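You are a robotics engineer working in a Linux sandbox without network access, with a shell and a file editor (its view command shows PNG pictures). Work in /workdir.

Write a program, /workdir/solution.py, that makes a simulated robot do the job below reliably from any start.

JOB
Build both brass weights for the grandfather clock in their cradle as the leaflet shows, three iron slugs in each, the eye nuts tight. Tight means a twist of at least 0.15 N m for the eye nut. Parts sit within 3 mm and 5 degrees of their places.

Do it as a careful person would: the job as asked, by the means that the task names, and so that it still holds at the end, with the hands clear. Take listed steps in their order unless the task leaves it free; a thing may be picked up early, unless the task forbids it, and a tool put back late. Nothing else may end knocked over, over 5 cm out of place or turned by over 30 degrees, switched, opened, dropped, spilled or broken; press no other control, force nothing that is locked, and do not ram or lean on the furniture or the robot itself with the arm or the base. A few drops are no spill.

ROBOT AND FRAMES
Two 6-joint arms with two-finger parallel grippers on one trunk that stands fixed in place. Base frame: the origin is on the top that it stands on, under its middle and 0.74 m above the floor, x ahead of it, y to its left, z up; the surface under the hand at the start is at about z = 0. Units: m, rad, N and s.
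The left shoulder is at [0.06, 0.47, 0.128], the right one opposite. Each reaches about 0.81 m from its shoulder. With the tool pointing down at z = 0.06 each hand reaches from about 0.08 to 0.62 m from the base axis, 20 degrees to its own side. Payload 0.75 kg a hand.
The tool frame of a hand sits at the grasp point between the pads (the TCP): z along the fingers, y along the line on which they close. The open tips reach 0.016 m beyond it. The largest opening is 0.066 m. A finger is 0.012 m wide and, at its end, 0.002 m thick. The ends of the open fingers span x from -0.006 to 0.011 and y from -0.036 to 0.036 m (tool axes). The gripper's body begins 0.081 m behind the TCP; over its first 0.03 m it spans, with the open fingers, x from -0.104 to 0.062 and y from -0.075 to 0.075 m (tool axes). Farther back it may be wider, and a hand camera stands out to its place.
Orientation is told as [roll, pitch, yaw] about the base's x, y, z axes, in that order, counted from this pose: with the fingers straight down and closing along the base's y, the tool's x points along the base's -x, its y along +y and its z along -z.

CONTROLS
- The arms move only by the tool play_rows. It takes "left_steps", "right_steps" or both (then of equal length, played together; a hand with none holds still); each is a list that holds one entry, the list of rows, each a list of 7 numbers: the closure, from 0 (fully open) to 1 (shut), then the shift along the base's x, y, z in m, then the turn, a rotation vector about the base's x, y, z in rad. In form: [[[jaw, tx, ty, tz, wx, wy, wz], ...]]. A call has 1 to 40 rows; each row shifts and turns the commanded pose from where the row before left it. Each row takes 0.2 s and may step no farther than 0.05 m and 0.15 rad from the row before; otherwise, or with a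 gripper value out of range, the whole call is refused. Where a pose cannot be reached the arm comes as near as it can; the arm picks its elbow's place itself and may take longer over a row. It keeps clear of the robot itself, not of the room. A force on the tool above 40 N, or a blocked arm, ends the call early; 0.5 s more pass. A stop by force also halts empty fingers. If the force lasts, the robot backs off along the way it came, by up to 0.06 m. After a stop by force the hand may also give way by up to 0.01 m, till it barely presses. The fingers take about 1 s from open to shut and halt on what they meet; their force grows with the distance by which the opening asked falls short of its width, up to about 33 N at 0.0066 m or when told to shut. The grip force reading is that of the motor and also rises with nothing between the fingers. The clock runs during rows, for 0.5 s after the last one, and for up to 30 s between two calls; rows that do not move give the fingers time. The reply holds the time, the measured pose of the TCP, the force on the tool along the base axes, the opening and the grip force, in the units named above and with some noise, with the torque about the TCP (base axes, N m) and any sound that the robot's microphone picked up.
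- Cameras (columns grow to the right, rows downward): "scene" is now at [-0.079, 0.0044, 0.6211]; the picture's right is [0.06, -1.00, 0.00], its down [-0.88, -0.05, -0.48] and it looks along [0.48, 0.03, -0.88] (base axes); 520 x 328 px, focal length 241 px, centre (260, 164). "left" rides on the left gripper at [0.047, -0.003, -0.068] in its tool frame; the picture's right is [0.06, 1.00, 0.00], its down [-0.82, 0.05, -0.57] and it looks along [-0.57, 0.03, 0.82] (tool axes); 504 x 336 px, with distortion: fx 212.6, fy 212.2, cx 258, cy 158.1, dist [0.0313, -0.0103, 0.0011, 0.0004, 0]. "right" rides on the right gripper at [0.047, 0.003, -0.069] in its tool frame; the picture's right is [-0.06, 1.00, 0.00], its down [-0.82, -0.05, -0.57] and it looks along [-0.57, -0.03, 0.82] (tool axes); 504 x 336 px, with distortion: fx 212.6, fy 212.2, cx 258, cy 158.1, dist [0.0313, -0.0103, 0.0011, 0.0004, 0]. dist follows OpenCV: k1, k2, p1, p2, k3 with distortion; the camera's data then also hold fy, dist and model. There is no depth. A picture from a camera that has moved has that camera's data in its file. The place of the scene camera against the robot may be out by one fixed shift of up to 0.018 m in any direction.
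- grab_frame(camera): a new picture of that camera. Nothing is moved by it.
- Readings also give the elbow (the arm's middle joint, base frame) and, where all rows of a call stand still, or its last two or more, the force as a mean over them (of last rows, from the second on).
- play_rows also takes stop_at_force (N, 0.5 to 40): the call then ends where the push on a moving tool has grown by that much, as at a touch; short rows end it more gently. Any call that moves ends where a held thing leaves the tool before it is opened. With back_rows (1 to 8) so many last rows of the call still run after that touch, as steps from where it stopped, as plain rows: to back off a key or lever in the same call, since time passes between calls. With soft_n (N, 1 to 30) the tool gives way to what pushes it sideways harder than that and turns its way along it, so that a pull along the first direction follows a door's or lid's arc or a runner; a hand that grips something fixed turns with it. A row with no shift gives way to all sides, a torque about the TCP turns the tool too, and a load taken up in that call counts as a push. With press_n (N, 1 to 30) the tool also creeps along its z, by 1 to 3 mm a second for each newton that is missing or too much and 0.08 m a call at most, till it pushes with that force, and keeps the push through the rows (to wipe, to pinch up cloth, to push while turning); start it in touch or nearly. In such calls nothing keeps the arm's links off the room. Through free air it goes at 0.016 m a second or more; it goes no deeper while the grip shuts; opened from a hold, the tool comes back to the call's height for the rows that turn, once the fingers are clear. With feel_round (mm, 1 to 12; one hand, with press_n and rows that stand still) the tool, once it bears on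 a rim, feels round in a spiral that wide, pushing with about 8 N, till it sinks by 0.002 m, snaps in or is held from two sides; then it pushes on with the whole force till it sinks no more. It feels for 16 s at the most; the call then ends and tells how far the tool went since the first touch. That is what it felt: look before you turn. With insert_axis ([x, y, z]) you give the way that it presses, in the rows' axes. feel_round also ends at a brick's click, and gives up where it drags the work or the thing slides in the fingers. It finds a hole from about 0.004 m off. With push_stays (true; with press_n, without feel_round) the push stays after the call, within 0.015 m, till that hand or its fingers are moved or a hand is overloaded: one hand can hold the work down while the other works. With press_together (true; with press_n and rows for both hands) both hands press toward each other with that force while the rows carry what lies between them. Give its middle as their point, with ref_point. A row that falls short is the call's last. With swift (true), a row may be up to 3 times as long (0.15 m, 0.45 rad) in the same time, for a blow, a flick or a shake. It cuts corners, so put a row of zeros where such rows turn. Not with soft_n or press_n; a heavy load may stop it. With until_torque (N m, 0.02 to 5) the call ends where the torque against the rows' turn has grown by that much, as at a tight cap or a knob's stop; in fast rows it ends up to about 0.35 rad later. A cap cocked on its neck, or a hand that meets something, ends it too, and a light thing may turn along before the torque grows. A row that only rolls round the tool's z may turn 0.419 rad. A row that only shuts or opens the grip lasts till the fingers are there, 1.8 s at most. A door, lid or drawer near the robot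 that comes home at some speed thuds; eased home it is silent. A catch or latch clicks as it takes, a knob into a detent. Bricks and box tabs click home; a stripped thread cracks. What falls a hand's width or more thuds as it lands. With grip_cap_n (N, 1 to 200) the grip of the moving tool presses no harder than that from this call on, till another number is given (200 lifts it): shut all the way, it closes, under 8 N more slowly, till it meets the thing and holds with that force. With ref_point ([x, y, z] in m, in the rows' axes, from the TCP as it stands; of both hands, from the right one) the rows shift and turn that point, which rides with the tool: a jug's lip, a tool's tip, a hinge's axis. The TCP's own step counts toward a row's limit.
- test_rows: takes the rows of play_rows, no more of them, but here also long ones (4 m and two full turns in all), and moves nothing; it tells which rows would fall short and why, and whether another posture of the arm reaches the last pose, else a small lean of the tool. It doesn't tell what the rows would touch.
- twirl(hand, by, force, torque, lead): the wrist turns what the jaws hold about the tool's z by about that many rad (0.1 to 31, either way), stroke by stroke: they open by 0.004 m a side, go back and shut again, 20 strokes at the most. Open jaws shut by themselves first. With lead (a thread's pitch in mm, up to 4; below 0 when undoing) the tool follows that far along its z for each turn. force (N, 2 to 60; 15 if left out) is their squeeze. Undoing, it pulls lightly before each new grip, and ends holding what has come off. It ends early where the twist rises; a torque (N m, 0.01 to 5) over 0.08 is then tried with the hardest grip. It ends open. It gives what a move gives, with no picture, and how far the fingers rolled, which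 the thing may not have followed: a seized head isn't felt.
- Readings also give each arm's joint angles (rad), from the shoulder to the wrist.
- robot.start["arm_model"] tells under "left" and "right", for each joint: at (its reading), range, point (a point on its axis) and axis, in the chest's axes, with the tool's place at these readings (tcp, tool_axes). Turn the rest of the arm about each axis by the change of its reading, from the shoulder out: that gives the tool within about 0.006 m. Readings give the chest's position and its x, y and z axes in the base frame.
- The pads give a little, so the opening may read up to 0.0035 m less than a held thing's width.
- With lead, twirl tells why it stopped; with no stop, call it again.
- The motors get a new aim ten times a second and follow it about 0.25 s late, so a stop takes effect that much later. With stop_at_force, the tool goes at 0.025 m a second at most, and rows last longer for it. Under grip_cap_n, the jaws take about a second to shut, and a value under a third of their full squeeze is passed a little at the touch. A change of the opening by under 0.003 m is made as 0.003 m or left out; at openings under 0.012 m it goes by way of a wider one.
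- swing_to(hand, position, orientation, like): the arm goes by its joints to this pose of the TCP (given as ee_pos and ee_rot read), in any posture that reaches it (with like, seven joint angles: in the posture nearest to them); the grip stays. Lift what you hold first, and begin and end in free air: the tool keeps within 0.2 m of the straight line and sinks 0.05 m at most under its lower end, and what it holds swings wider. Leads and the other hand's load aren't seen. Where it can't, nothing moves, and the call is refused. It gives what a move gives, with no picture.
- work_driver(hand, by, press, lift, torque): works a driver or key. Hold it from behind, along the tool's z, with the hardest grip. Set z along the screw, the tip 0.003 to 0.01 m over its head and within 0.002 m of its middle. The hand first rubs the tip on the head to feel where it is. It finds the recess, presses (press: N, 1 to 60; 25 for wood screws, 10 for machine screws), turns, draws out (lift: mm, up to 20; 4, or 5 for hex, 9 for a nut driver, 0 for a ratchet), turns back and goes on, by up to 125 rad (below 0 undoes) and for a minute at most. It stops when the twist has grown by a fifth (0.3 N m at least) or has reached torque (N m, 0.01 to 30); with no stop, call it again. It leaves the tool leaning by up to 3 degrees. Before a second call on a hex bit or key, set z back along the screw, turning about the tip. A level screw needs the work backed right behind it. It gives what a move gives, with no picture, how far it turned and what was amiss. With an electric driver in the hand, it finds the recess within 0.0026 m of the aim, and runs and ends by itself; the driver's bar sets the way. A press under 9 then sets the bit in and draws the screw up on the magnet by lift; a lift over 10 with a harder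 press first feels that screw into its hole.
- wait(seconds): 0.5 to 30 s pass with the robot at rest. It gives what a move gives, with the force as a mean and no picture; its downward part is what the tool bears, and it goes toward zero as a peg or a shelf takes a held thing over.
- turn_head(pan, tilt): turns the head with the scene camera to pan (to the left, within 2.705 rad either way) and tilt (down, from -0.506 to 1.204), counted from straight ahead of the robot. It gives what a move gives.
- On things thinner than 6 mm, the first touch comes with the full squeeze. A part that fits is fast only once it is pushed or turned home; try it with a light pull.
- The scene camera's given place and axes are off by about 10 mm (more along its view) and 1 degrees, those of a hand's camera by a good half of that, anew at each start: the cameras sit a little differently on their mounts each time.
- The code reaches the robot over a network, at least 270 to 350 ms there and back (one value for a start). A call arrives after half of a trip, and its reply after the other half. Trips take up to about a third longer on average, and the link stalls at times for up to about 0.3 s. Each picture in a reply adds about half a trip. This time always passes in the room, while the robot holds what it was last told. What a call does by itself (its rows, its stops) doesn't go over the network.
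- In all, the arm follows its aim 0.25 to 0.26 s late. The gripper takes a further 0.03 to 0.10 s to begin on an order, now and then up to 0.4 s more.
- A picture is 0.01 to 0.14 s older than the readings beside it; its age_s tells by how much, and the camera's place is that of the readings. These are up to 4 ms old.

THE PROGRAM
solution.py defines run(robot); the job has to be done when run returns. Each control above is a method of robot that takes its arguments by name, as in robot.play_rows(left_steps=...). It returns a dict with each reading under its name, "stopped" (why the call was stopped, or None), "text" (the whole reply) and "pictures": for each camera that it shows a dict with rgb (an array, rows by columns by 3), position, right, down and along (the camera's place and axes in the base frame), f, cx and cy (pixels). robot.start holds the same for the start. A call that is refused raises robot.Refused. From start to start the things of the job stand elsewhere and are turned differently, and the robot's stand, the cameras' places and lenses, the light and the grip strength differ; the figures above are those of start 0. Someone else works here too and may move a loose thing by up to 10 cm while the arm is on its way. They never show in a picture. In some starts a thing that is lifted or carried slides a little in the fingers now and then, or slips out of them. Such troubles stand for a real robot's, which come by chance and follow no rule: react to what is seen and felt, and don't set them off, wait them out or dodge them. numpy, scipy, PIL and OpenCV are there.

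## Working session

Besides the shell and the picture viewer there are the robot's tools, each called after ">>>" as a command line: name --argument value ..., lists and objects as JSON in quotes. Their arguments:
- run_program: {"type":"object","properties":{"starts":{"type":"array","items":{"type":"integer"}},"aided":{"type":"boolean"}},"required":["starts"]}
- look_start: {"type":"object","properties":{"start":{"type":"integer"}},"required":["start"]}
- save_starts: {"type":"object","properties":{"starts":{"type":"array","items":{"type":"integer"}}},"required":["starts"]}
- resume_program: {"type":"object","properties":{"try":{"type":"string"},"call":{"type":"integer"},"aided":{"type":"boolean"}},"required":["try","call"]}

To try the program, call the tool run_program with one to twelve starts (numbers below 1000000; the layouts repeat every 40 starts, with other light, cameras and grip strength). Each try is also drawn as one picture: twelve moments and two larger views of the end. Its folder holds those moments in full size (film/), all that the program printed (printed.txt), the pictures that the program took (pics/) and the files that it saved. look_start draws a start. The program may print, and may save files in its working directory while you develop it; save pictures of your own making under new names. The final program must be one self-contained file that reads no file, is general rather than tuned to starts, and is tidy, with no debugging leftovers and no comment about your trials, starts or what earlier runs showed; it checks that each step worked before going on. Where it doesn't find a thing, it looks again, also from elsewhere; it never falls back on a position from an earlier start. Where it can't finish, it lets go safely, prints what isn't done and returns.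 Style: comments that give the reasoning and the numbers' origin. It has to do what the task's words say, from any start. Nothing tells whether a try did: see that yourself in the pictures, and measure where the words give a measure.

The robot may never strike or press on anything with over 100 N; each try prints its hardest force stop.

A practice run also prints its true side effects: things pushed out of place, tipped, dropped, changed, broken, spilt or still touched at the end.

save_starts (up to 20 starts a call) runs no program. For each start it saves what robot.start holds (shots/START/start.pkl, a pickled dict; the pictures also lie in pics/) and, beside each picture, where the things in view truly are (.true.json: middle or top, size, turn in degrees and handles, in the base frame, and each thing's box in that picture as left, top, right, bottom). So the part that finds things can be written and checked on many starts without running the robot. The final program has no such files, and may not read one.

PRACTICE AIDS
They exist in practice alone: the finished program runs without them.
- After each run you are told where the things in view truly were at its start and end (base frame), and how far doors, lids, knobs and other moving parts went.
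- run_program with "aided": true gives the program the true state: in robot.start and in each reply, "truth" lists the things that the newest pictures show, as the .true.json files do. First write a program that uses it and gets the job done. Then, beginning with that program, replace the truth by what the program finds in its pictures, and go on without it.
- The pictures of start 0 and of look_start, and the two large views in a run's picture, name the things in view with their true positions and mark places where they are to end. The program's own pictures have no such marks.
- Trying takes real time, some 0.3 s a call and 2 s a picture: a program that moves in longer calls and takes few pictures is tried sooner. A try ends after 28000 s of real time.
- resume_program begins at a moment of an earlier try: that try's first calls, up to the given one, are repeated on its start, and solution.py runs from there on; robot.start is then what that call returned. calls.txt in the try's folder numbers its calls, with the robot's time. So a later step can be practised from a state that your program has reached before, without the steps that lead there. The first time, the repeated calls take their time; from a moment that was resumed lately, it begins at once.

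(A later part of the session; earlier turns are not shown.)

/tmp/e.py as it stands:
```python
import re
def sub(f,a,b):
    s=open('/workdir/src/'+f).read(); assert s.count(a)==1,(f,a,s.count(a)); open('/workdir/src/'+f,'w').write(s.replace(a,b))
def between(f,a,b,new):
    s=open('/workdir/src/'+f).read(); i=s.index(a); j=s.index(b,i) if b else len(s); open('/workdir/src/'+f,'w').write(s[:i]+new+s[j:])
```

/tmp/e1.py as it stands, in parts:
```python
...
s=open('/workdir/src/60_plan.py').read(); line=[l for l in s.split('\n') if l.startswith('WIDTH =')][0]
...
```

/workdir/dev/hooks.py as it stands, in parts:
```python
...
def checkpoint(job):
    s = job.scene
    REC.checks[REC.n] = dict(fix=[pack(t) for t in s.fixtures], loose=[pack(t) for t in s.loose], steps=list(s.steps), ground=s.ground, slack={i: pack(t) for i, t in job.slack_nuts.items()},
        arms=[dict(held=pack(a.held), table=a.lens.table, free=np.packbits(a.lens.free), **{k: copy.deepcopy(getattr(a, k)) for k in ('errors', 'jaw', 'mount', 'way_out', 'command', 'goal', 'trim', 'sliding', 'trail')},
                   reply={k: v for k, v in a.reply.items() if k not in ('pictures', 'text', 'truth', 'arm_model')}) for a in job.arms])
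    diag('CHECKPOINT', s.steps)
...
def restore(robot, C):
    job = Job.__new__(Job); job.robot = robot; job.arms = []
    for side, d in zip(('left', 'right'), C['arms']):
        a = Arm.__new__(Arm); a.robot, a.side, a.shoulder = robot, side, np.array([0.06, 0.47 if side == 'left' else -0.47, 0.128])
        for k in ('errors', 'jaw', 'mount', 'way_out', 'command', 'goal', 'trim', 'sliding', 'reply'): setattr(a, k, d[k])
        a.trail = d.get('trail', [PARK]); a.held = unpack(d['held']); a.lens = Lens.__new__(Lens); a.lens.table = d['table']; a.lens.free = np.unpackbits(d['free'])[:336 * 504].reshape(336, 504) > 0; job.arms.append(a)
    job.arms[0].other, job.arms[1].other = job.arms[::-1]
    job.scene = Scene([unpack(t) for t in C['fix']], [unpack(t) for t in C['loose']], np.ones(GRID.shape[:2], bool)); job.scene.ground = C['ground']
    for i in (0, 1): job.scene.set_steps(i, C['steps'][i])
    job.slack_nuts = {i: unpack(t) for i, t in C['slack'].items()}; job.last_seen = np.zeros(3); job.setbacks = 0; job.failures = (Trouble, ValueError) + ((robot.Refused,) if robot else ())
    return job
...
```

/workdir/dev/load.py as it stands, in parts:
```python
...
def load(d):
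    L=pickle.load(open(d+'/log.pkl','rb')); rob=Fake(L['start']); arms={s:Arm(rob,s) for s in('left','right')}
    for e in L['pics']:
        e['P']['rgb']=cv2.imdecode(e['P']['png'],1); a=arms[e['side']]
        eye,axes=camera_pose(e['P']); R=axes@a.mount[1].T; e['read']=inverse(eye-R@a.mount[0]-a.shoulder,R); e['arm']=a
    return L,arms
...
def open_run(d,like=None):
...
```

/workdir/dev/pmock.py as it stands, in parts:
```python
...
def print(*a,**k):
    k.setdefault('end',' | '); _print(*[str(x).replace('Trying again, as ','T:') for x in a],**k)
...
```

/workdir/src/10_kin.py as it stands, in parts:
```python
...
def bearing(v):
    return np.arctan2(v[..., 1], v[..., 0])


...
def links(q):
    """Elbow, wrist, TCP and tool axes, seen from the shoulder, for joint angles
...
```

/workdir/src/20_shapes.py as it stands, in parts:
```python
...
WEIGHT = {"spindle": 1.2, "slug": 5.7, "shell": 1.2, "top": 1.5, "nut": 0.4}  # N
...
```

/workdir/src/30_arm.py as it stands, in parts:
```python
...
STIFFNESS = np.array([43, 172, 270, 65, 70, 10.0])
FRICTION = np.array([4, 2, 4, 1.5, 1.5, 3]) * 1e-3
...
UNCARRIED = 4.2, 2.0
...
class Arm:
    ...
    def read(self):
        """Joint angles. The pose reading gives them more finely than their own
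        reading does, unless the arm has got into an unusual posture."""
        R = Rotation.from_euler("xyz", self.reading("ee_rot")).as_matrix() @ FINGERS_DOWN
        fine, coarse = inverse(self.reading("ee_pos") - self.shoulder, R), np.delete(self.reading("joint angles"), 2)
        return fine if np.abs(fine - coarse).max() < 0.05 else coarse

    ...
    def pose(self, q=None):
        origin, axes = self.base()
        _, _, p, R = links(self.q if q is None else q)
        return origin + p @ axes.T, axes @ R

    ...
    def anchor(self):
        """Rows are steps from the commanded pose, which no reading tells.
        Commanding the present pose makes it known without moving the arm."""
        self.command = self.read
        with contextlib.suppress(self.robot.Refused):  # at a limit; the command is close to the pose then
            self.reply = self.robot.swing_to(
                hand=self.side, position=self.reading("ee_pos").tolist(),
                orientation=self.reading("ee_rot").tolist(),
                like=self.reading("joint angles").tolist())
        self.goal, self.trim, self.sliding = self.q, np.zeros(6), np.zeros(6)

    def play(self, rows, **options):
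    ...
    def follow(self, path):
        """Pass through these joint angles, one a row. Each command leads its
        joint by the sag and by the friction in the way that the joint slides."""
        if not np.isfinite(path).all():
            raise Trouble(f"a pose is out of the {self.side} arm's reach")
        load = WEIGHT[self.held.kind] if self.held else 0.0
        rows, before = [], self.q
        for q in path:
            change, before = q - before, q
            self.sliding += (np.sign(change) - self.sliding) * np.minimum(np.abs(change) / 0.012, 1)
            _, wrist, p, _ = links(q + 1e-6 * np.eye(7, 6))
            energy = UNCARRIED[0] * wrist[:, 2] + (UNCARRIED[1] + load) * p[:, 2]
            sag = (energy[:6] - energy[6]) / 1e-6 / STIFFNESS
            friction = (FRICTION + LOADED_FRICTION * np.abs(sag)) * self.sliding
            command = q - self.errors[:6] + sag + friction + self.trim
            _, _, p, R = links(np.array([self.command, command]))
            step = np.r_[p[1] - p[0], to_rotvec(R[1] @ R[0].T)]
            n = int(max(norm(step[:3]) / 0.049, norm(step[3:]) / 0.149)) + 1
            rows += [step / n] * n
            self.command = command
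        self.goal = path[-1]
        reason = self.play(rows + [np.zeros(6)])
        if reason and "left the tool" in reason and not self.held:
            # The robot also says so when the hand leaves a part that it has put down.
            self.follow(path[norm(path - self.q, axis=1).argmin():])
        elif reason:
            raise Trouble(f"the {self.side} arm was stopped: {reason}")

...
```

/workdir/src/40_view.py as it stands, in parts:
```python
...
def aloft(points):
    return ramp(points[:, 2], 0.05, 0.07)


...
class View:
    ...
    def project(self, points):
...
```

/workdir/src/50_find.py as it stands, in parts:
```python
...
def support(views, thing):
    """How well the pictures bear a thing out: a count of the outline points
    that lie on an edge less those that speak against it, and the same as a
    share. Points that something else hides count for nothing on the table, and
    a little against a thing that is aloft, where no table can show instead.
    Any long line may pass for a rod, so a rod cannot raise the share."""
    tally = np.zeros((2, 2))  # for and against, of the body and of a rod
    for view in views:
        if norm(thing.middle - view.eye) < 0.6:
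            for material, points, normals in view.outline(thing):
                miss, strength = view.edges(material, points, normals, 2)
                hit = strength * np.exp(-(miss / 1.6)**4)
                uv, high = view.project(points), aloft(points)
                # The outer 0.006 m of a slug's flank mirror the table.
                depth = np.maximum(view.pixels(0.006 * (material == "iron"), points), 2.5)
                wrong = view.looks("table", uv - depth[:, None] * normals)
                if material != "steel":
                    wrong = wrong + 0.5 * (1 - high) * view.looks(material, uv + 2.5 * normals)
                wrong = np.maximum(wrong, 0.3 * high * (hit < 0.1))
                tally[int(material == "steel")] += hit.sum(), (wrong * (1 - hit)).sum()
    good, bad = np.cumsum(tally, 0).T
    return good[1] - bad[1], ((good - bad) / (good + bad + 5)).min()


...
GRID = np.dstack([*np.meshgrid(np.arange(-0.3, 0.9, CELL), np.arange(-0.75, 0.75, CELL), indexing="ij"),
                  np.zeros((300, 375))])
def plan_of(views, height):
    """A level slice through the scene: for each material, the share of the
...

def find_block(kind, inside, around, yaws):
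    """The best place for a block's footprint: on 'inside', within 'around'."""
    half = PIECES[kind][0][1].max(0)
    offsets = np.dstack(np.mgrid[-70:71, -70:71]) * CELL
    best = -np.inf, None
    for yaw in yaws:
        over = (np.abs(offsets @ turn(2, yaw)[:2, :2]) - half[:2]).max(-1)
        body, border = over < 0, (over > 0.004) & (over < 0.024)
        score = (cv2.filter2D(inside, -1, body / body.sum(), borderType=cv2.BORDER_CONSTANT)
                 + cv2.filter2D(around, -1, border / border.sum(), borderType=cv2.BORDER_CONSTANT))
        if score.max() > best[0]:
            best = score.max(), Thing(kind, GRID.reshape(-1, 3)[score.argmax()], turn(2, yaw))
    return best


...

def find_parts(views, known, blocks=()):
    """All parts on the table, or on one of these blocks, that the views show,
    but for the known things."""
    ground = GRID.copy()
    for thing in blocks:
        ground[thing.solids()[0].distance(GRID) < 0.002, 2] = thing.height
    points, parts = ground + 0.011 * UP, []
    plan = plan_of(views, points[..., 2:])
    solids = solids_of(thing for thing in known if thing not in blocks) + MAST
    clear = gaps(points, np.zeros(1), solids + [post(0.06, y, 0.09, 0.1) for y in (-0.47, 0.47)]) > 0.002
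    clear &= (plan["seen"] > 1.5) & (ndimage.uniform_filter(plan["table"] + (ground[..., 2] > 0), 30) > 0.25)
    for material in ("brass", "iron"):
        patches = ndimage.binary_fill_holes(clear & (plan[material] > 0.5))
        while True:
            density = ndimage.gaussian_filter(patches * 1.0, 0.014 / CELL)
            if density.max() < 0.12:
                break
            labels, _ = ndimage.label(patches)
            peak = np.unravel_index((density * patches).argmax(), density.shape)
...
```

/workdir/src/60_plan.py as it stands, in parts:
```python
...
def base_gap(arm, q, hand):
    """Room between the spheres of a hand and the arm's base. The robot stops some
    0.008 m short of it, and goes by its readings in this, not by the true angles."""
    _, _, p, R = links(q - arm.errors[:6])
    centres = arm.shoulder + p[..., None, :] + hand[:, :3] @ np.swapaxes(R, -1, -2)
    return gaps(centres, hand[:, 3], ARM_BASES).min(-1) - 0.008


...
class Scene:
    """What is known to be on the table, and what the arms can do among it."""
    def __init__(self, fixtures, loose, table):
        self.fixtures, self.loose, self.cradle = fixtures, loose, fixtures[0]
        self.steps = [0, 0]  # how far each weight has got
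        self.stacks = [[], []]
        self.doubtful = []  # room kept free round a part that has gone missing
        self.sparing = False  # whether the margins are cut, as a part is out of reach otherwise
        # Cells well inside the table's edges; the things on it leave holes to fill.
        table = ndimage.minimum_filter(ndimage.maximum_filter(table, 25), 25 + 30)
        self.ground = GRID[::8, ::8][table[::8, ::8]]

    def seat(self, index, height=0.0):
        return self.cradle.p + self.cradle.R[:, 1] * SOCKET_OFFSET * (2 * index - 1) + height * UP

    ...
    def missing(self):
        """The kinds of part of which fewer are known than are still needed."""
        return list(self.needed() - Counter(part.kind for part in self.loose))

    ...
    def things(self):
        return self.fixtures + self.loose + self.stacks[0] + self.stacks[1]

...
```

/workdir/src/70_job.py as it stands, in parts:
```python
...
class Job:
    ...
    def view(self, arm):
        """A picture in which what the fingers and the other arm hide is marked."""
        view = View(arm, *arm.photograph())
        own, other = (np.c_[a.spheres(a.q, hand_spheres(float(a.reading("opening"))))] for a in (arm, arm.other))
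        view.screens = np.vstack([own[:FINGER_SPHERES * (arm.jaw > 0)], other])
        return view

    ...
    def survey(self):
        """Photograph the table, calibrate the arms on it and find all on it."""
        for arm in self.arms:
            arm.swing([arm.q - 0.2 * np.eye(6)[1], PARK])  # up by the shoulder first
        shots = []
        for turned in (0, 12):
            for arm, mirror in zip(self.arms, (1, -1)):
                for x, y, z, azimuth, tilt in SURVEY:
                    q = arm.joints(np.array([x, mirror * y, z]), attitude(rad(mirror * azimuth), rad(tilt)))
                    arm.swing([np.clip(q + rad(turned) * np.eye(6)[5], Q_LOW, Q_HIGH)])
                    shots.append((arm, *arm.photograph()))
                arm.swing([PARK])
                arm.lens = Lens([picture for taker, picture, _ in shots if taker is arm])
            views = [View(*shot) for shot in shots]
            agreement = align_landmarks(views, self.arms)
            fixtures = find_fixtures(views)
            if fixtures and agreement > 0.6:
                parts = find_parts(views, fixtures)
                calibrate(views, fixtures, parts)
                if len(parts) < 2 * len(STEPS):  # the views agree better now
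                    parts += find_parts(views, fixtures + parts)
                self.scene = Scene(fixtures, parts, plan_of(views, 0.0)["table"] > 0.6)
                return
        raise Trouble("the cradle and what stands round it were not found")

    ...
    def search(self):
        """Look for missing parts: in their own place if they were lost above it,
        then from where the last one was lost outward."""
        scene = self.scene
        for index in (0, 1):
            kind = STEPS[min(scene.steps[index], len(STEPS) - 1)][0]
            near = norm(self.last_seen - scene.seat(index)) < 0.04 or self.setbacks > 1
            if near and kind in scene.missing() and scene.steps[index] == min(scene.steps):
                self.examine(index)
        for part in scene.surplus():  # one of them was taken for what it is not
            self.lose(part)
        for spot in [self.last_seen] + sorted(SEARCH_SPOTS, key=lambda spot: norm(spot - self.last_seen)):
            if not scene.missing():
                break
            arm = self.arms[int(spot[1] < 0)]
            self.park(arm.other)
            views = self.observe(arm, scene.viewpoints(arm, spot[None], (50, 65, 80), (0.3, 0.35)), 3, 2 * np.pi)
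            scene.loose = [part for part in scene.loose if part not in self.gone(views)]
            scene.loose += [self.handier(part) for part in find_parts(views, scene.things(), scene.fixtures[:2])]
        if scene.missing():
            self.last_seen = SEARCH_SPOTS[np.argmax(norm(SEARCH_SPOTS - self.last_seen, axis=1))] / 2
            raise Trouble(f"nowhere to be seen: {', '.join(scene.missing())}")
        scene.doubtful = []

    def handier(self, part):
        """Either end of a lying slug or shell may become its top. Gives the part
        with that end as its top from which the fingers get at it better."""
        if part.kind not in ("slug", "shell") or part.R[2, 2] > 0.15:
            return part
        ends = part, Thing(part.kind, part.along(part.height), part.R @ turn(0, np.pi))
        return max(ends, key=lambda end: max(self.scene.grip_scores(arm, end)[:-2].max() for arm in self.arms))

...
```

View /workdir/pics/dbg.png

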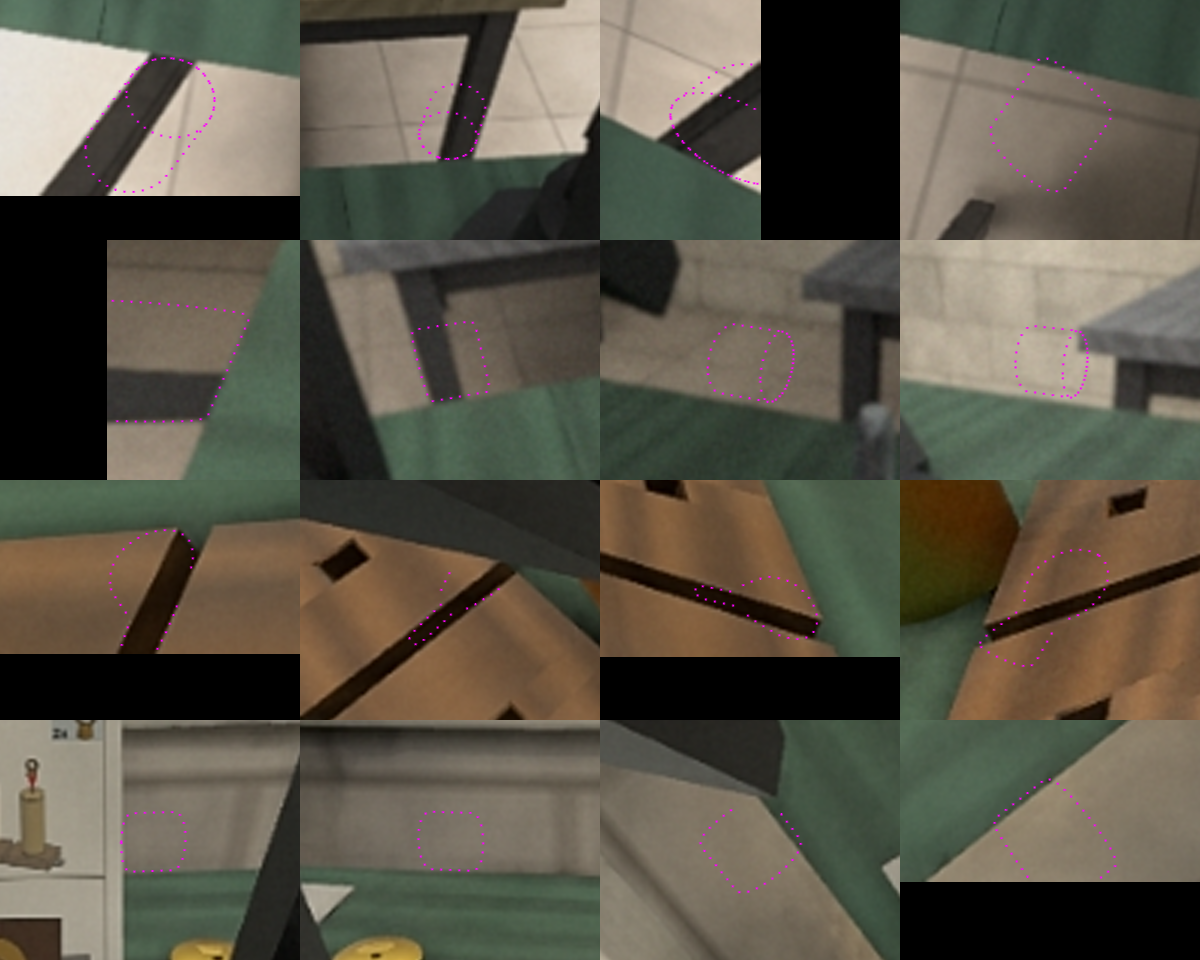

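```bash
cd /workdir; grep -n -A4 "^def aloft" src/40_view.py; cat > /tmp/c5.py <<'E'
exec(open('/tmp/e.py').read())
sub('60_plan.py','0.008 m short of it','0.005 m short of it')
sub('60_plan.py','ARM_BASES).min(-1) - 0.008','ARM_BASES).min(-1) - 0.005')
sub('50_find.py','''def find_block(''','''def find_table(views):
    """The cells of the table's top: the hull of the largest green patch."""
    labels, _ = ndimage.label(ndimage.binary_opening(plan_of(views, 0.0)["table"] > 0.6, iterations=3))
    cells = np.argwhere(labels.T == np.bincount(labels[labels > 0]).argmax()).astype(np.int32)
    return cv2.fillConvexPoly(np.zeros(labels.shape, np.uint8), cv2.convexHull(cells), 1) > 0


def find_block(''')
sub('50_find.py','def find_parts(views, known, blocks=()):','def find_parts(views, table, known, blocks=()):')
sub('50_find.py','''    clear &= (plan["seen"] > 1.5) &''','''    clear &= ndimage.minimum_filter(table, 9) & (plan["seen"] > 1.5)
    clear &=''')
sub('50_find.py','''                uv, high = view.project(points), aloft(points)
''','''                uv, high = view.project(points), np.maximum(aloft(points), thing.lowest > 0.012)
''')
sub('50_find.py','''    a little against a thing that is aloft, where no table can show instead.''','''    a little against a thing that is higher up, where no table can show instead.''')
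sub('70_job.py','''                parts = find_parts(views, fixtures)
''','''                table = find_table(views)
                parts = find_parts(views, table, fixtures)
''')
sub('70_job.py','find_parts(views, fixtures + parts)','find_parts(views, table, fixtures + parts)')
sub('70_job.py','Scene(fixtures, parts, plan_of(views, 0.0)["table"] > 0.6)','Scene(fixtures, parts, table)')
sub('70_job.py','''            scene.loose += [self.handier(part) for part in find_parts(views, scene.things(), scene.fixtures[:2])]
''','''            found = find_parts(views, scene.table, scene.things(), scene.fixtures[:2])
            scene.loose += [self.handier(part) for part in found if part.kind in scene.missing()]
''')
between('60_plan.py','        # Cells well inside the table','\n    def seat','''        self.table = table
        self.ground = GRID[::8, ::8][ndimage.minimum_filter(table, 31)[::8, ::8]]  # well inside its edges
''')
sub('../dev/hooks.py',"ground=s.ground,","ground=s.ground, top=s.table,")
sub('../dev/hooks.py',"np.ones(GRID.shape[:2], bool))","C.get('top', np.ones(GRID.shape[:2], bool)))")
E
python /tmp/c5.py; grep -n "find_parts" dev/ev_survey.py; for s in 52 55 56 62; do echo == $s; grep -B7 -A3 "eye is not" runs/036_start$s/diag.txt | grep -v "^--" | cut -c1-170 | head -24; done
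```

```text
8:def aloft(points):
9-    return ramp(points[:, 2], 0.05, 0.07)
10-
11-
12-def sample(image, uv):
18:    sc=align_landmarks(V,list(arms.values())); F=find_fixtures(V); t1=time.process_time(); P=find_parts(V,F); t2=time.process_time(); n0=len(P)
19:    calibrate(V,F,P); t3=time.process_time(); F=find_fixtures(V); P=find_parts(V,F); calibrate(V,F,P)
== 52
744 1420    roll 0.12 q6 1.93 twist 0.12 open 0.0000 [-1.0, 1.5, -4.2]
745 1422    roll 0.12 q6 2.05 twist 0.16 open 0.0000 [-0.9, 1.9, -4.3]
746 1423    roll 0.12 q6 2.18 twist 0.13 open 0.0000 [-1.3, 2.4, -4.3]
747 1425    roll 0.12 q6 2.30 twist 0.15 open 0.0000 [-1.4, 2.3, -4.3]
748 1426    roll 0.12 q6 2.41 twist 0.10 open 0.0000 [-2.0, 2.9, -4.5]
749 1428    roll 0.12 q6 2.53 twist 0.11 open 0.0000 [-2.1, 3.1, -4.6]
751 1432    roll -3.14 q6 -0.59 twist 0.05 open 0.0461 [1.1, -1.5, -6.3]
759 1442 TROUBLE the nut's eye is not between the fingers
759 1442 RECOVER
760 1444 CHECKPOINT [7, 6]
760 1444 TIGHTEN 0
945 1781    roll 0.12 q6 1.98 twist 0.07 open 0.0000 [2.2, 0.7, -5.7]
946 1782    roll 0.12 q6 2.09 twist 0.08 open 0.0000 [2.6, 0.8, -5.8]
947 1784    roll 0.12 q6 2.21 twist 0.11 open 0.0000 [2.6, 0.7, -6.0]
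948 1785    roll 0.12 q6 2.33 twist 0.11 open 0.0000 [2.5, 0.7, -5.7]
949 1786    roll 0.12 q6 2.45 twist 0.15 open 0.0000 [3.7, -0.3, -5.7]
950 1788    roll 0.12 q6 2.57 twist 0.08 open 0.0000 [3.5, 0.1, -5.7]
952 1792    roll -3.14 q6 -0.56 twist 0.10 open 0.0459 [-0.9, -1.2, -8.6]
957 1799 TROUBLE the nut's eye is not between the fingers
957 1799 RECOVER
958 1800 CHECKPOINT [7, 7]
958 1800 TIGHTEN 1
972 1833    roll 0.12 q6 -2.09 twist 0.38 open 0.0048 [0.5, -0.2, -0.4]
977 1840 STOP stopped in row 3 (left hand): the held thing left the tool; the commanded pose is now the measured one
== 55
745 1493    roll -3.14 q6 -2.01 twist 0.07 open 0.0457 [-0.0, 0.0, -11.3]
749 1499 STOP stopped in row 3 (right hand): the held thing left the tool; the commanded pose is now the measured one
750 1500    roll 0.12 q6 -1.92 twist 0.02 open 0.0000 [0.0, 0.0, 0.0]
751 1502    roll 0.12 q6 -1.81 twist 0.08 open 0.0000 [-0.1, -0.1, 0.0]
752 1503    roll 0.12 q6 -1.69 twist 0.10 open 0.0000 [-0.1, -0.1, -0.0]
753 1505    roll 0.12 q6 -1.57 twist 0.08 open 0.0000 [-0.2, -0.2, -0.1]
754 1506    roll 0.12 q6 -1.45 twist 0.08 open 0.0000 [-0.1, -0.0, -0.1]
759 1515 TROUBLE the nut's eye is not between the fingers
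759 1515 RECOVER
761 1519 CHECKPOINT [7, 6]
761 1519 TIGHTEN 0
766 1535    find_seated nut [380.6, -79.0, 175.8] sup 46 0.78 pics [124, 125] err [0.6, 0.8, -0.7] tilt 0.6/0 yaw 63.8/165.0
773 1554 STOP stopped in row 3 (right hand): the torque grew by the amount asked; the commanded pose is now the measured one
774 1555    roll 3.14 q6 -1.26 twist 0.32 open 0.0083 [0.0, 0.0, 0.0]
775 1557    roll 0.12 q6 -1.16 twist 0.59 open 0.0097 [0.4, 0.4, -0.4]
782 1567 TROUBLE the nut's eye is not between the fingers
782 1567 RECOVER
783 1569 CHECKPOINT [7, 6]
783 1569 TIGHTEN 0
== 56
860 1760    roll -3.14 q6 -1.24 twist 0.06 open 0.0464 [0.6, -1.3, 0.6]
864 1767    roll 3.14 q6 1.87 twist 0.12 open 0.0038 [-2.1, 2.5, -4.5]
866 1771    roll -3.14 q6 -1.25 twist 0.06 open 0.0463 [-1.1, 1.5, -2.1]
870 1779 STOP stopped in row 8 (left hand): the torque grew by the amount asked; the commanded pose is now the measured one
871 1780    roll 3.14 q6 1.46 twist 0.03 open 0.0041 [0.0, 0.0, 0.0]
872 1782    roll 0.12 q6 1.56 twist 0.40 open 0.0043 [0.0, 0.1, -0.1]
874 1787    roll -3.14 q6 -1.55 twist 0.03 open 0.0461 [0.7, -1.1, -13.6]
878 1792 TROUBLE the nut's eye is not between the fingers
878 1792 RECOVER
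879 1794 CHECKPOINT [7, 6]
879 1794 TIGHTEN 0
== 62
799 1719    roll -3.14 q6 -1.26 twist 0.13 open 0.0461 [-2.6, -2.1, -5.2]
804 1727    roll 3.14 q6 1.88 twist 0.10 open 0.0043 [-1.5, -0.7, 2.4]
806 1731    roll -3.14 q6 -1.25 twist 0.08 open 0.0464 [1.1, -0.5, 3.1]
812 1740 STOP stopped in row 7 (left hand): the torque grew by the amount asked; the commanded pose is now the measured one
813 1741    roll 3.14 q6 0.98 twist 0.25 open 0.0047 [0.0, 0.0, 0.0]
814 1742    roll 0.12 q6 1.09 twist 0.44 open 0.0058 [-0.2, 0.1, -0.2]
816 1746    roll -3.14 q6 -2.03 twist 0.07 open 0.0457 [0.3, -0.7, -8.1]
820 1752 TROUBLE the nut's eye is not between the fingers
820 1752 RECOVER
822 1755 CHECKPOINT [6, 7]
822 1755 TIGHTEN 1
```

```bash
cd /workdir; cat > dev/ev_screw.py <<'E'
exec(open('dev/load.py').read())
for a in sys.argv[1:]:
    d,lo,hi=a.split(':'); L=open_run(d); print('==',d)
    for n,side,cmd,goal,q,held,jaw,op,ft in L['moves']:
        if int(lo)<=n<=int(hi):
            A=L['arms'][side]; p,R=A.pose(q); g=A.pose(goal)[0]
            print(n,'jaw %.0f op %.1f'%((1-jaw)*66,op*1000),'q6 %.2f'%q[5],'p',(p*1000).round(1),'goal z %.1f cmd z %.1f'%(g[2]*1000,A.pose(cmd+A.errors[:6])[0][2]*1000),'tilt %.1f'%np.degrees(np.arccos(-R[2,2])),'yaw %.0f'%np.degrees(bearing(R[:,1])),'F',ft[:3].round(0),'T %.2f'%(ft[3:]@R[:,2]))
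E
python dev/ev_screw.py 036_start56:868:878 036_start62:809:820 036_start55:739:750 036_start52:722:734| cut -c1-160; for s in 56 62 52; do grep -A4 "eye is not" runs/036_start$s/diag.txt | grep find_seated | cut -c1-170; done
```

```text
== 036_start56
868 jaw 10 op 10.3 q6 -1.25 p [330.6  23.3 224.4] goal z 221.4 cmd z 240.7 tilt 2.3 yaw 103 F [-5.  7. -6.] T -0.04
869 jaw 0 op 4.1 q6 -1.25 p [330.7  23.3 224.6] goal z 221.4 cmd z 240.7 tilt 2.3 yaw 103 F [-2.  4.  0.] T 0.01
871 jaw 0 op 4.1 q6 1.46 p [330.7  23.6 224.1] goal z 224.1 cmd z 224.3 tilt 2.2 yaw -52 F [-4.  6.  4.] T -0.03
872 jaw 0 op 4.3 q6 1.56 p [330.7  23.7 224. ] goal z 224.1 cmd z 224.3 tilt 2.2 yaw -58 F [-1.  0.  8.] T -0.40
873 jaw 46 op 46.1 q6 1.58 p [331.9  22.  212.3] goal z 224.1 cmd z 224.3 tilt 1.0 yaw -59 F [ 2. -3.  2.] T -0.07
874 jaw 46 op 46.1 q6 -1.55 p [331.4  22.5 210.5] goal z 224.1 cmd z 224.3 tilt 0.8 yaw 120 F [ 3. -5.  2.] T 0.03
875 jaw 46 op 46.1 q6 -1.57 p [330.9  23.6 228.3] goal z 221.4 cmd z 253.1 tilt 2.6 yaw 121 F [-1.  0. -4.] T 0.07
876 jaw 10 op 10.1 q6 -1.57 p [330.9  23.8 233.1] goal z 221.4 cmd z 253.1 tilt 3.3 yaw 121 F [ 1. -2. -1.] T 0.06
877 jaw 0 op 0.0 q6 -1.57 p [330.5  24.4 235. ] goal z 221.4 cmd z 253.1 tilt 3.3 yaw 121 F [-0.  3. -3.] T 0.04
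878 jaw 66 op 65.5 q6 -1.57 p [330.6  23.8 235.4] goal z 221.4 cmd z 253.1 tilt 3.5 yaw 121 F [ 2. -4.  1.] T 0.02
== 036_start62
809 jaw 46 op 46.4 q6 -1.26 p [382.1  91.  221.4] goal z 221.3 cmd z 230.9 tilt 0.2 yaw 112 F [ 2. -2.  1.] T 0.05
810 jaw 10 op 10.4 q6 -1.26 p [382.2  91.5 221.3] goal z 221.3 cmd z 230.9 tilt 0.2 yaw 112 F [-4.  4. -2.] T 0.04
811 jaw 0 op 4.3 q6 -1.26 p [382.5  91.  221.3] goal z 221.3 cmd z 230.9 tilt 0.1 yaw 112 F [ 4. -4.  6.] T 0.06
813 jaw 0 op 4.7 q6 0.98 p [381.7  90.5 220.8] goal z 220.8 cmd z 220.8 tilt 0.1 yaw -16 F [-2.  1.  7.] T -0.25
814 jaw 0 op 5.8 q6 1.09 p [381.5  90.5 220.6] goal z 220.8 cmd z 220.8 tilt 0.1 yaw -22 F [-1.  0.  9.] T -0.44
815 jaw 46 op 45.7 q6 1.10 p [381.9  90.2 215.5] goal z 220.8 cmd z 220.8 tilt 0.7 yaw -23 F [0. 0. 1.] T -0.09
816 jaw 46 op 45.7 q6 -2.03 p [382.   89.8 212.7] goal z 220.8 cmd z 220.8 tilt 1.0 yaw 156 F [-1.  1. -0.] T 0.07
817 jaw 46 op 45.7 q6 -2.05 p [381.8  90.8 224. ] goal z 221.4 cmd z 245.9 tilt 0.4 yaw 158 F [ 1. -1. -3.] T 0.11
818 jaw 10 op 9.7 q6 -2.05 p [381.4  91.4 228.8] goal z 221.4 cmd z 245.9 tilt 0.8 yaw 158 F [-2.  0. -3.] T 0.12
819 jaw 0 op 0.0 q6 -2.05 p [381.8  91.6 233.8] goal z 221.4 cmd z 245.9 tilt 1.6 yaw 158 F [ 2. -3.  1.] T 0.08
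820 jaw 66 op 65.9 q6 -2.06 p [381.8  92.4 234.2] goal z 221.4 cmd z 245.9 tilt 1.4 yaw 158 F [ 0.  0. -0.] T 0.09
== 036_start55
739 jaw 10 op 10.0 q6 -1.25 p [380.3 -79.  222.9] goal z 221.4 cmd z 240.5 tilt 0.3 yaw -147 F [ 0.  1. -1.] T 0.11
740 jaw 0 op 4.0 q6 -1.25 p [380.1 -78.9 223.1] goal z 221.4 cmd z 240.5 tilt 0.3 yaw -147 F [4. 5. 1.] T 0.06
742 jaw 0 op 4.2 q6 1.00 p [380.9 -79.7 222.7] goal z 222.7 cmd z 223.0 tilt 0.2 yaw 84 F [2. 2. 9.] T -0.09
743 jaw 0 op 5.1 q6 1.10 p [381.  -80.  222.6] goal z 222.7 cmd z 223.0 tilt 0.3 yaw 78 F [-1. -3.  5.] T -0.42
744 jaw 46 op 45.7 q6 1.10 p [380.8 -80.3 222.9] goal z 222.7 cmd z 223.0 tilt 0.4 yaw 78 F [-2. -4. -2.] T -0.08
745 jaw 46 op 45.7 q6 -2.01 p [380.9 -79.7 211.4] goal z 222.7 cmd z 223.0 tilt 1.5 yaw -104 F [4. 5. 3.] T 0.07
746 jaw 46 op 45.7 q6 -2.04 p [380.1 -80.  229.9] goal z 221.4 cmd z 249.6 tilt 1.3 yaw -103 F [6. 9. 2.] T 0.08
747 jaw 10 op 9.6 q6 -2.04 p [379.4 -81.1 231.4] goal z 221.4 cmd z 249.6 tilt 1.1 yaw -102 F [-3. -3. -4.] T 0.06
748 jaw 0 op 4.0 q6 -2.04 p [379.7 -79.4 232.3] goal z 221.4 cmd z 249.6 tilt 1.7 yaw -102 F [ 8. 10.  5.] T -0.05
750 jaw 0 op 0.0 q6 -1.92 p [379.5 -79.7 234.8] goal z 234.8 cmd z 236.9 tilt 1.9 yaw -109 F [2. 4. 8.] T 0.02
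== 036_start52
722 jaw 46 op 45.8 q6 1.88 p [326.2 -81.7 221.6] goal z 218.6 cmd z 233.1 tilt 0.4 yaw 37 F [-2. -2. -3.] T -0.11
723 jaw 46 op 45.8 q6 -1.25 p [326.4 -81.3 218.5] goal z 218.6 cmd z 233.1 tilt 0.2 yaw -144 F [ 2.  3. -0.] T 0.10
724 jaw 46 op 45.8 q6 -1.26 p [327.7 -80.2 222.8] goal z 221.4 cmd z 237.1 tilt 0.5 yaw -143 F [-1. -1. -2.] T 0.05
725 jaw 10 op 9.4 q6 -1.26 p [328.  -80.7 225.7] goal z 221.4 cmd z 237.1 tilt 0.6 yaw -143 F [-4. -4. -3.] T 0.02
726 jaw 0 op 4.3 q6 -1.26 p [328.3 -80.8 225.8] goal z 221.4 cmd z 237.1 tilt 0.6 yaw -143 F [-1. -1. -0.] T 0.01
727 jaw 0 op 4.3 q6 1.87 p [326.2 -79.1 225.4] goal z 221.4 cmd z 237.1 tilt 0.5 yaw 38 F [-5. -5.  1.] T -0.09
728 jaw 46 op 45.8 q6 1.87 p [328.  -80.2 225.7] goal z 221.4 cmd z 237.1 tilt 0.6 yaw 38 F [-2. -2. -1.] T -0.12
729 jaw 46 op 45.8 q6 -1.26 p [328.4 -79.8 226.5] goal z 221.4 cmd z 237.1 tilt 0.7 yaw -143 F [1. 2. 1.] T 0.11
730 jaw 46 op 45.8 q6 -1.26 p [327.4 -80.7 221. ] goal z 221.4 cmd z 227.9 tilt 0.1 yaw -143 F [2. 4. 4.] T 0.05
731 jaw 10 op 9.3 q6 -1.26 p [327.5 -80.9 219.9] goal z 221.4 cmd z 227.9 tilt 0.2 yaw -143 F [2. 3. 2.] T -0.07
732 jaw 0 op 4.2 q6 -1.26 p [327.8 -81.  219.8] goal z 221.4 cmd z 227.9 tilt 0.1 yaw -143 F [ 0.  1. -0.] T -0.12
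734 jaw 0 op 9.0 q6 0.86 p [322.9 -82.5 219.5] goal z 219.5 cmd z 219.6 tilt 1.2 yaw 96 F [-1. -1.  6.] T -0.29
884 1809    find_seated nut [331.8, 24.0, 175.3] sup 48 0.86 pics [137, 138] err [1.6, 3.9, -1.2] tilt 0.5/0 yaw 125.9/34.0
827 1768    find_seated nut [382.8, 91.2, 175.7] sup 46 0.84 pics [149, 150] err [2.8, 1.1, -0.8] tilt 0.2/0 yaw 166.2/79.0
765 1457    find_seated nut [327.5, -80.5, 176.2] sup 50 0.80 pics [119, 120] err [-2.6, -0.5, -0.3] tilt 0.4/0 yaw 132.6/42.0
963 1813    find_seated nut [326.1, 39.1, 176.3] sup 41 0.86 pics [130, 131] err [-4.0, -0.9, -0.2] tilt 0.1/0 yaw 176.1/87.0
993 1867    find_seated nut [326.7, 38.9, 175.7] sup 44 0.85 pics [132, 133] err [-3.3, -1.0, -0.8] tilt 0.0/0 yaw 157.3/67.0
```

```bash
cd /workdir; cat > /tmp/c6.py <<'E'
exec(open('/tmp/e.py').read())
sub('30_arm.py','''        self.goal, self.trim, self.sliding = self.q, np.zeros(6), np.zeros(6)
''','''        self.goal, self.sliding = self.q, np.zeros(6)
        self.trim = self.command - self.read - self.sag(self.q)  # what the model of sag and friction misses

    def sag(self, q):
        """How far the joints give under the weight that the motors leave uncarried."""
        load = WEIGHT[self.held.kind] if self.held else 0.0
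        _, wrist, p, _ = links(q + 1e-6 * np.eye(7, 6))
        energy = UNCARRIED[0] * wrist[:, 2] + (UNCARRIED[1] + load) * p[:, 2]
        return (energy[:6] - energy[6]) / 1e-6 / STIFFNESS
''')
sub('30_arm.py','''        load = WEIGHT[self.held.kind] if self.held else 0.0
        rows, before''','''        rows, before''')
between('30_arm.py','            _, wrist, p, _ = links(q + 1e-6 * np.eye(7, 6))\n            energy','            friction = (FRICTION','            sag = self.sag(q)\n')
E
python /tmp/c6.py; sed -n '/def follow/,/def swing/p' src/30_arm.py | head -24; grep -v "locate\|CHECKP\|RECOVER" runs/036_start66/diag.txt | awk '/PUT_ON/{f=1} f' | head -48 | cut -c1-300
```

```text
    def follow(self, path):
        """Pass through these joint angles, one a row. Each command leads its
        joint by the sag and by the friction in the way that the joint slides."""
        if not np.isfinite(path).all():
            raise Trouble(f"a pose is out of the {self.side} arm's reach")
        rows, before = [], self.q
        for q in path:
            change, before = q - before, q
            self.sliding += (np.sign(change) - self.sliding) * np.minimum(np.abs(change) / 0.012, 1)
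            sag = self.sag(q)
            friction = (FRICTION + LOADED_FRICTION * np.abs(sag)) * self.sliding
            command = q - self.errors[:6] + sag + friction + self.trim
            _, _, p, R = links(np.array([self.command, command]))
            step = np.r_[p[1] - p[0], to_rotvec(R[1] @ R[0].T)]
            n = int(max(norm(step[:3]) / 0.049, norm(step[3:]) / 0.149)) + 1
            rows += [step / n] * n
            self.command = command
        self.goal = path[-1]
        reason = self.play(rows + [np.zeros(6)])
        if reason and "left the tool" in reason and not self.held:
            # The robot also says so when the hand leaves a part that it has put down.
            self.follow(path[norm(path - self.q, axis=1).argmin():])
        elif reason:
            raise Trouble(f"the {self.side} arm was stopped: {reason}")
70 174 PUT_ON left 1
70 174 FIND_BOSS left 1
80 201    measure spindle [329.5, 136.2, 169.7] share 0.77 pics [26, 27, 28, 29, 30] err [1.2, -4.2, 0.2] tilt 0.5/1 yaw -10.0/31.0
80 201    in hand moved [-1.2, -0.3, -1.1] [-0.   0.3 -0. ] refs []
80 201    boss err [1.2, -4.2, 0.2] tilt 0.5/1 yaw 28.0/31.0
87 227    measure spindle [332.8, 137.9, 114.0] share 0.88 pics [31, 32, 33] err [2.1, -3.5, -0.5] tilt 0.3/0 yaw -0.8/2.0
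87 227    in hand moved [0.6, -0.2, 0.1] [ 0.  -0.1 -0. ] refs [[-0.5, -0.4, 0.3]]
99 246    lower left give 1.72 left 14.2 err [-0.6, -0.4, 13.9] calls 9 19.3:-0.5,-1.2/0 17.2:-0.5,-1.4/1 14.4:-1.3,-0.9/0 14.1:-1.3,-1.1/3 14.0:-0.6,-1.2/5 14.2:-0.7,-1.8/8 14.2:-0.3,-2.1/10 14.2:0.1,-2.4/13
111 261    lower left give 1.75 left 13.8 err [-0.1, 0.8, 13.3] calls 9 19.2:-1.1,0.0/0 16.8:-1.0,-0.5/0 13.8:-0.9,-0.5/-0 13.7:0.2,-1.5/2 13.6:0.5,-1.9/5 13.9:1.0,-1.9/7 13.9:1.2,-2.0/10 13.8:0.8,-1.6/12
126 279    lower left give 1.68 left 13.5 err [0.4, 1.8, 13.2] calls 10 20.9:-1.2,-1.7/2 18.4:-2.3,-0.3/2 14.5:-0.7,-0.0/1 13.4:0.5,0.0/2 13.4:1.1,-0.5/4 13.4:1.1,-0.5/7 13.4:1.2,-0.8/9 13.4:1.2,-0.8/12 13.5:1.3,-1.1/14
139 296    lower left give 1.77 left 13.2 err [-1.0, 2.9, 12.8] calls 9 17.6:-0.2,-0.2/-1 15.0:-0.6,0.1/-1 13.5:0.1,-0.5/-0 13.5:0.7,-1.4/2 13.5:1.2,-1.9/4 13.4:1.2,-1.8/7 13.4:1.3,-1.7/9 13.2:1.7,-1.2/12
156 317    lower left give 1.65 left 11.9 err [-0.8, 3.5, 10.9] calls 12 19.5:-0.0,0.2/1 19.4:-1.2,0.1/3 18.0:-0.4,-0.6/4 15.7:-0.7,-0.3/4 12.5:-1.4,-1.8/4 12.3:0.1,-2.1/6 12.2:0.6,-2.0/8 11.9:0.4,-0.8/11 11.9:0.2,-0.5/13 11.9:0.2,-0.4/16 11.9:0.3,-0.4/18
156 317 TROUBLE the spindle stuck 12 mm above its place
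157 319 PUT_ON left 1
157 319 FIND_BOSS left 1
167 340    measure spindle [325.5, 109.4, 173.3] share 0.91 pics [34, 35, 36, 37, 38] err [3.0, -4.8, 1.2] tilt 18.8/19 yaw -29.1/-29.0
167 340    in hand moved [-0.5, 0.4, -1.6] [ -0.  -18.9  -0.1] refs []
167 340    boss err [3.0, -4.8, 1.2] tilt 18.8/19 yaw 58.6/-29.0
174 362    measure spindle [332.2, 137.1, 117.1] share 0.87 pics [39, 40, 41] err [3.1, -8.2, 0.5] tilt 2.9/0 yaw 89.1/0.0
174 362    in hand moved [-3.0, 0.0, 1.6] [-0.1  2.6 -0. ] refs [[-0.4, 0.5, 0.6]]
187 382    lower left give 1.66 left 1.1 err [-0.0, -1.5, 1.0] calls 12 18.4:0.4,0.3/-1 16.9:0.3,-0.4/0 13.8:0.4,0.2/-0 11.5:0.5,0.3/0 9.1:0.7,0.2/0 6.3:0.6,0.2/-0 3.6:-0.0,-0.1/-0 1.8:-0.7,-0.4/0 1.4:-0.5,-1.1/2 1.1:0.4,-1.8/4 1.1:0.4,-1.9/6
187 382    release spindle finger tilt 24 open 0.005 q [-0.78  0.11  1.92 -0.32  0.78  0.77]
192 387    find_seated spindle [333.6, 135.4, 10.6] sup 161 0.90 pics [42, 43] err [3.1, -3.6, 1.1] tilt 0.7/0 yaw 0.0/0.0
192 387 PICK left spindle[473.8, 94.3, 0.0] 
206 416    lower left give 2.49 left 0.2 err [-0.3, 0.5, 0.2] calls 7 81.6:0.2,0.2/0 61.0:0.7,1.3/-0 41.4:-0.1,2.6/0 20.8:1.2,1.3/-0 5.4:0.5,0.5/-0 2.1:0.2,0.4/-1 0.2:-0.3,0.5/-0
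208 419 PUT_ON left 0
208 419 FIND_BOSS left 0
218 445    measure spindle [330.0, 17.3, 170.3] share 0.78 pics [46, 47, 48, 49, 50] err [0.7, -3.8, 0.8] tilt 0.5/0 yaw -60.1/-13.0
218 445    in hand moved [-0.6, 0.5, -1.1] [ 0.2  0.1 -0.2] refs []
218 445    boss err [0.7, -3.8, 0.8] tilt 0.5/0 yaw -14.1/-13.0
225 465    measure spindle [329.5, 18.2, 116.5] share 0.86 pics [51, 52, 53] err [0.1, -4.2, 1.0] tilt 1.0/0 yaw -0.5/1.0
225 465    in hand moved [-0.2, -0.9, -1.8] [-0.2  0.6  0. ] refs [[2.2, 3.6, -0.8]]
239 487    lower left give 2.47 left 14.8 err [-0.5, -0.2, 14.7] calls 9 21.8:0.1,-1.4/3 18.7:-0.9,-0.1/3 15.0:-0.6,-0.4/1 14.8:-0.3,-0.7/4 14.7:-0.2,-1.3/6 14.7:0.3,-1.5/9 14.8:0.7,-0.9/11 14.8:0.8,-1.1/14
254 505    lower left give 2.41 left 14.6 err [-0.6, 0.4, 14.3] calls 10 23.0:0.9,-0.4/4 20.1:-0.8,0.3/5 15.5:-0.2,-0.3/3 14.9:0.3,0.5/5 14.5:-0.0,-0.3/7 14.6:0.2,-1.2/10 14.7:1.3,-1.6/12 14.6:1.0,-1.8/15 14.6:0.2,-1.9/17
266 520    lower left give 2.51 left 14.6 err [-0.3, -0.2, 14.1] calls 10 21.9:1.4,1.1/3 19.8:1.7,0.8/4 15.6:1.6,2.0/2 14.3:1.5,0.2/3 14.3:1.2,-0.1/6 14.6:1.4,-0.5/9 14.5:1.2,-0.4/11 14.5:1.2,-0.6/13 14.6:0.8,-2.1/16
278 535    lower left give 2.36 left 14.2 err [-1.0, 2.2, 14.1] calls 9 20.3:-0.1,-0.9/1 17.9:0.3,0.5/2 14.6:0.4,0.5/1 14.6:0.5,0.5/3 14.4:1.6,-0.8/6 14.4:2.2,-1.1/8 14.3:2.0,-1.2/10 14.2:1.2,-0.9/13
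293 554    lower left give 2.51 left 13.9 err [-2.0, 2.6, 12.7] calls 10 21.5:1.9,-0.6/3 17.7:0.9,0.4/1 15.1:-1.3,0.2/1 13.7:-2.2,-1.2/2 14.0:-0.6,-2.6/5 14.0:-0.5,-2.7/8 13.8:0.2,-2.1/10 13.8:0.3,-1.9/12 13.9:0.7,-1.2/15
293 554 TROUBLE the spindle stuck 14 mm above its place
295 557 PUT_ON left 0
295 557 FIND_BOSS left 0
305 577    measure spindle [347.2, -0.3, 173.8] share 0.86 pics [54, 55, 56, 57, 58] err [0.7, -5.1, -0.0] tilt 15.8/16 yaw 1.4/0.0
305 577    in hand moved [0.4, 0.2, -0.2] [ -0.3 -15.8  -0.4] refs []
305 577    boss err [0.7, -5.1, -0.0] tilt 15.8/16 yaw 85.2/0.0
312 598    measure spindle [330.3, 16.5, 119.2] share 0.88 pics [59, 60, 61] err [0.4, -5.1, 1.7] tilt 0.4/0 yaw 89.5/2.0
312 598    in hand moved [0.2, -0.2, -1.8] [-0.2 -0.  -0. ] refs [[2.7, 1.8, -0.0]]
325 618    lower left give 2.31 left 15.3 err [-2.0, 2.6, 14.8] calls 10 22.5:1.0,-1.4/4 17.8:0.3,-0.4/2 16.8:0.3,0.1/4 15.4:0.8,-0.1/5 15.3:1.9,-1.0/7 15.3:2.0,-1.3/10 15.4:2.0,-1.5/12 15.4:1.9,-1.4/15 15.3:0.8,-0.9/17
337 633    lower left give 2.29 left 15.0 err [-1.0, 2.5, 14.7] calls 8 17.5:-0.5,-0.1/2 15.0:-1.0,0.3/2 15.0:-0.8,0.2/5 15.2:-0.4,-1.1/7 15.2:0.0,-1.1/10 15.2:0.1,-1.0/12 15.0:0.6,-1.3/15
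351 651    lower left give 2.32 left 17.3 err [-2.9, 2.0, 16.8] calls 9 23.9:0.6,-1.6/5 19.3:-0.1,-0.9/5 17.4:-0.6,-0.6/6 17.4:0.2,-1.8/8 17.3:1.1,-3.4/11 17.5:1.0,-2.8/13 17.3:-0.4,-0.9/16 17.3:-0.6,-0.9/18
```

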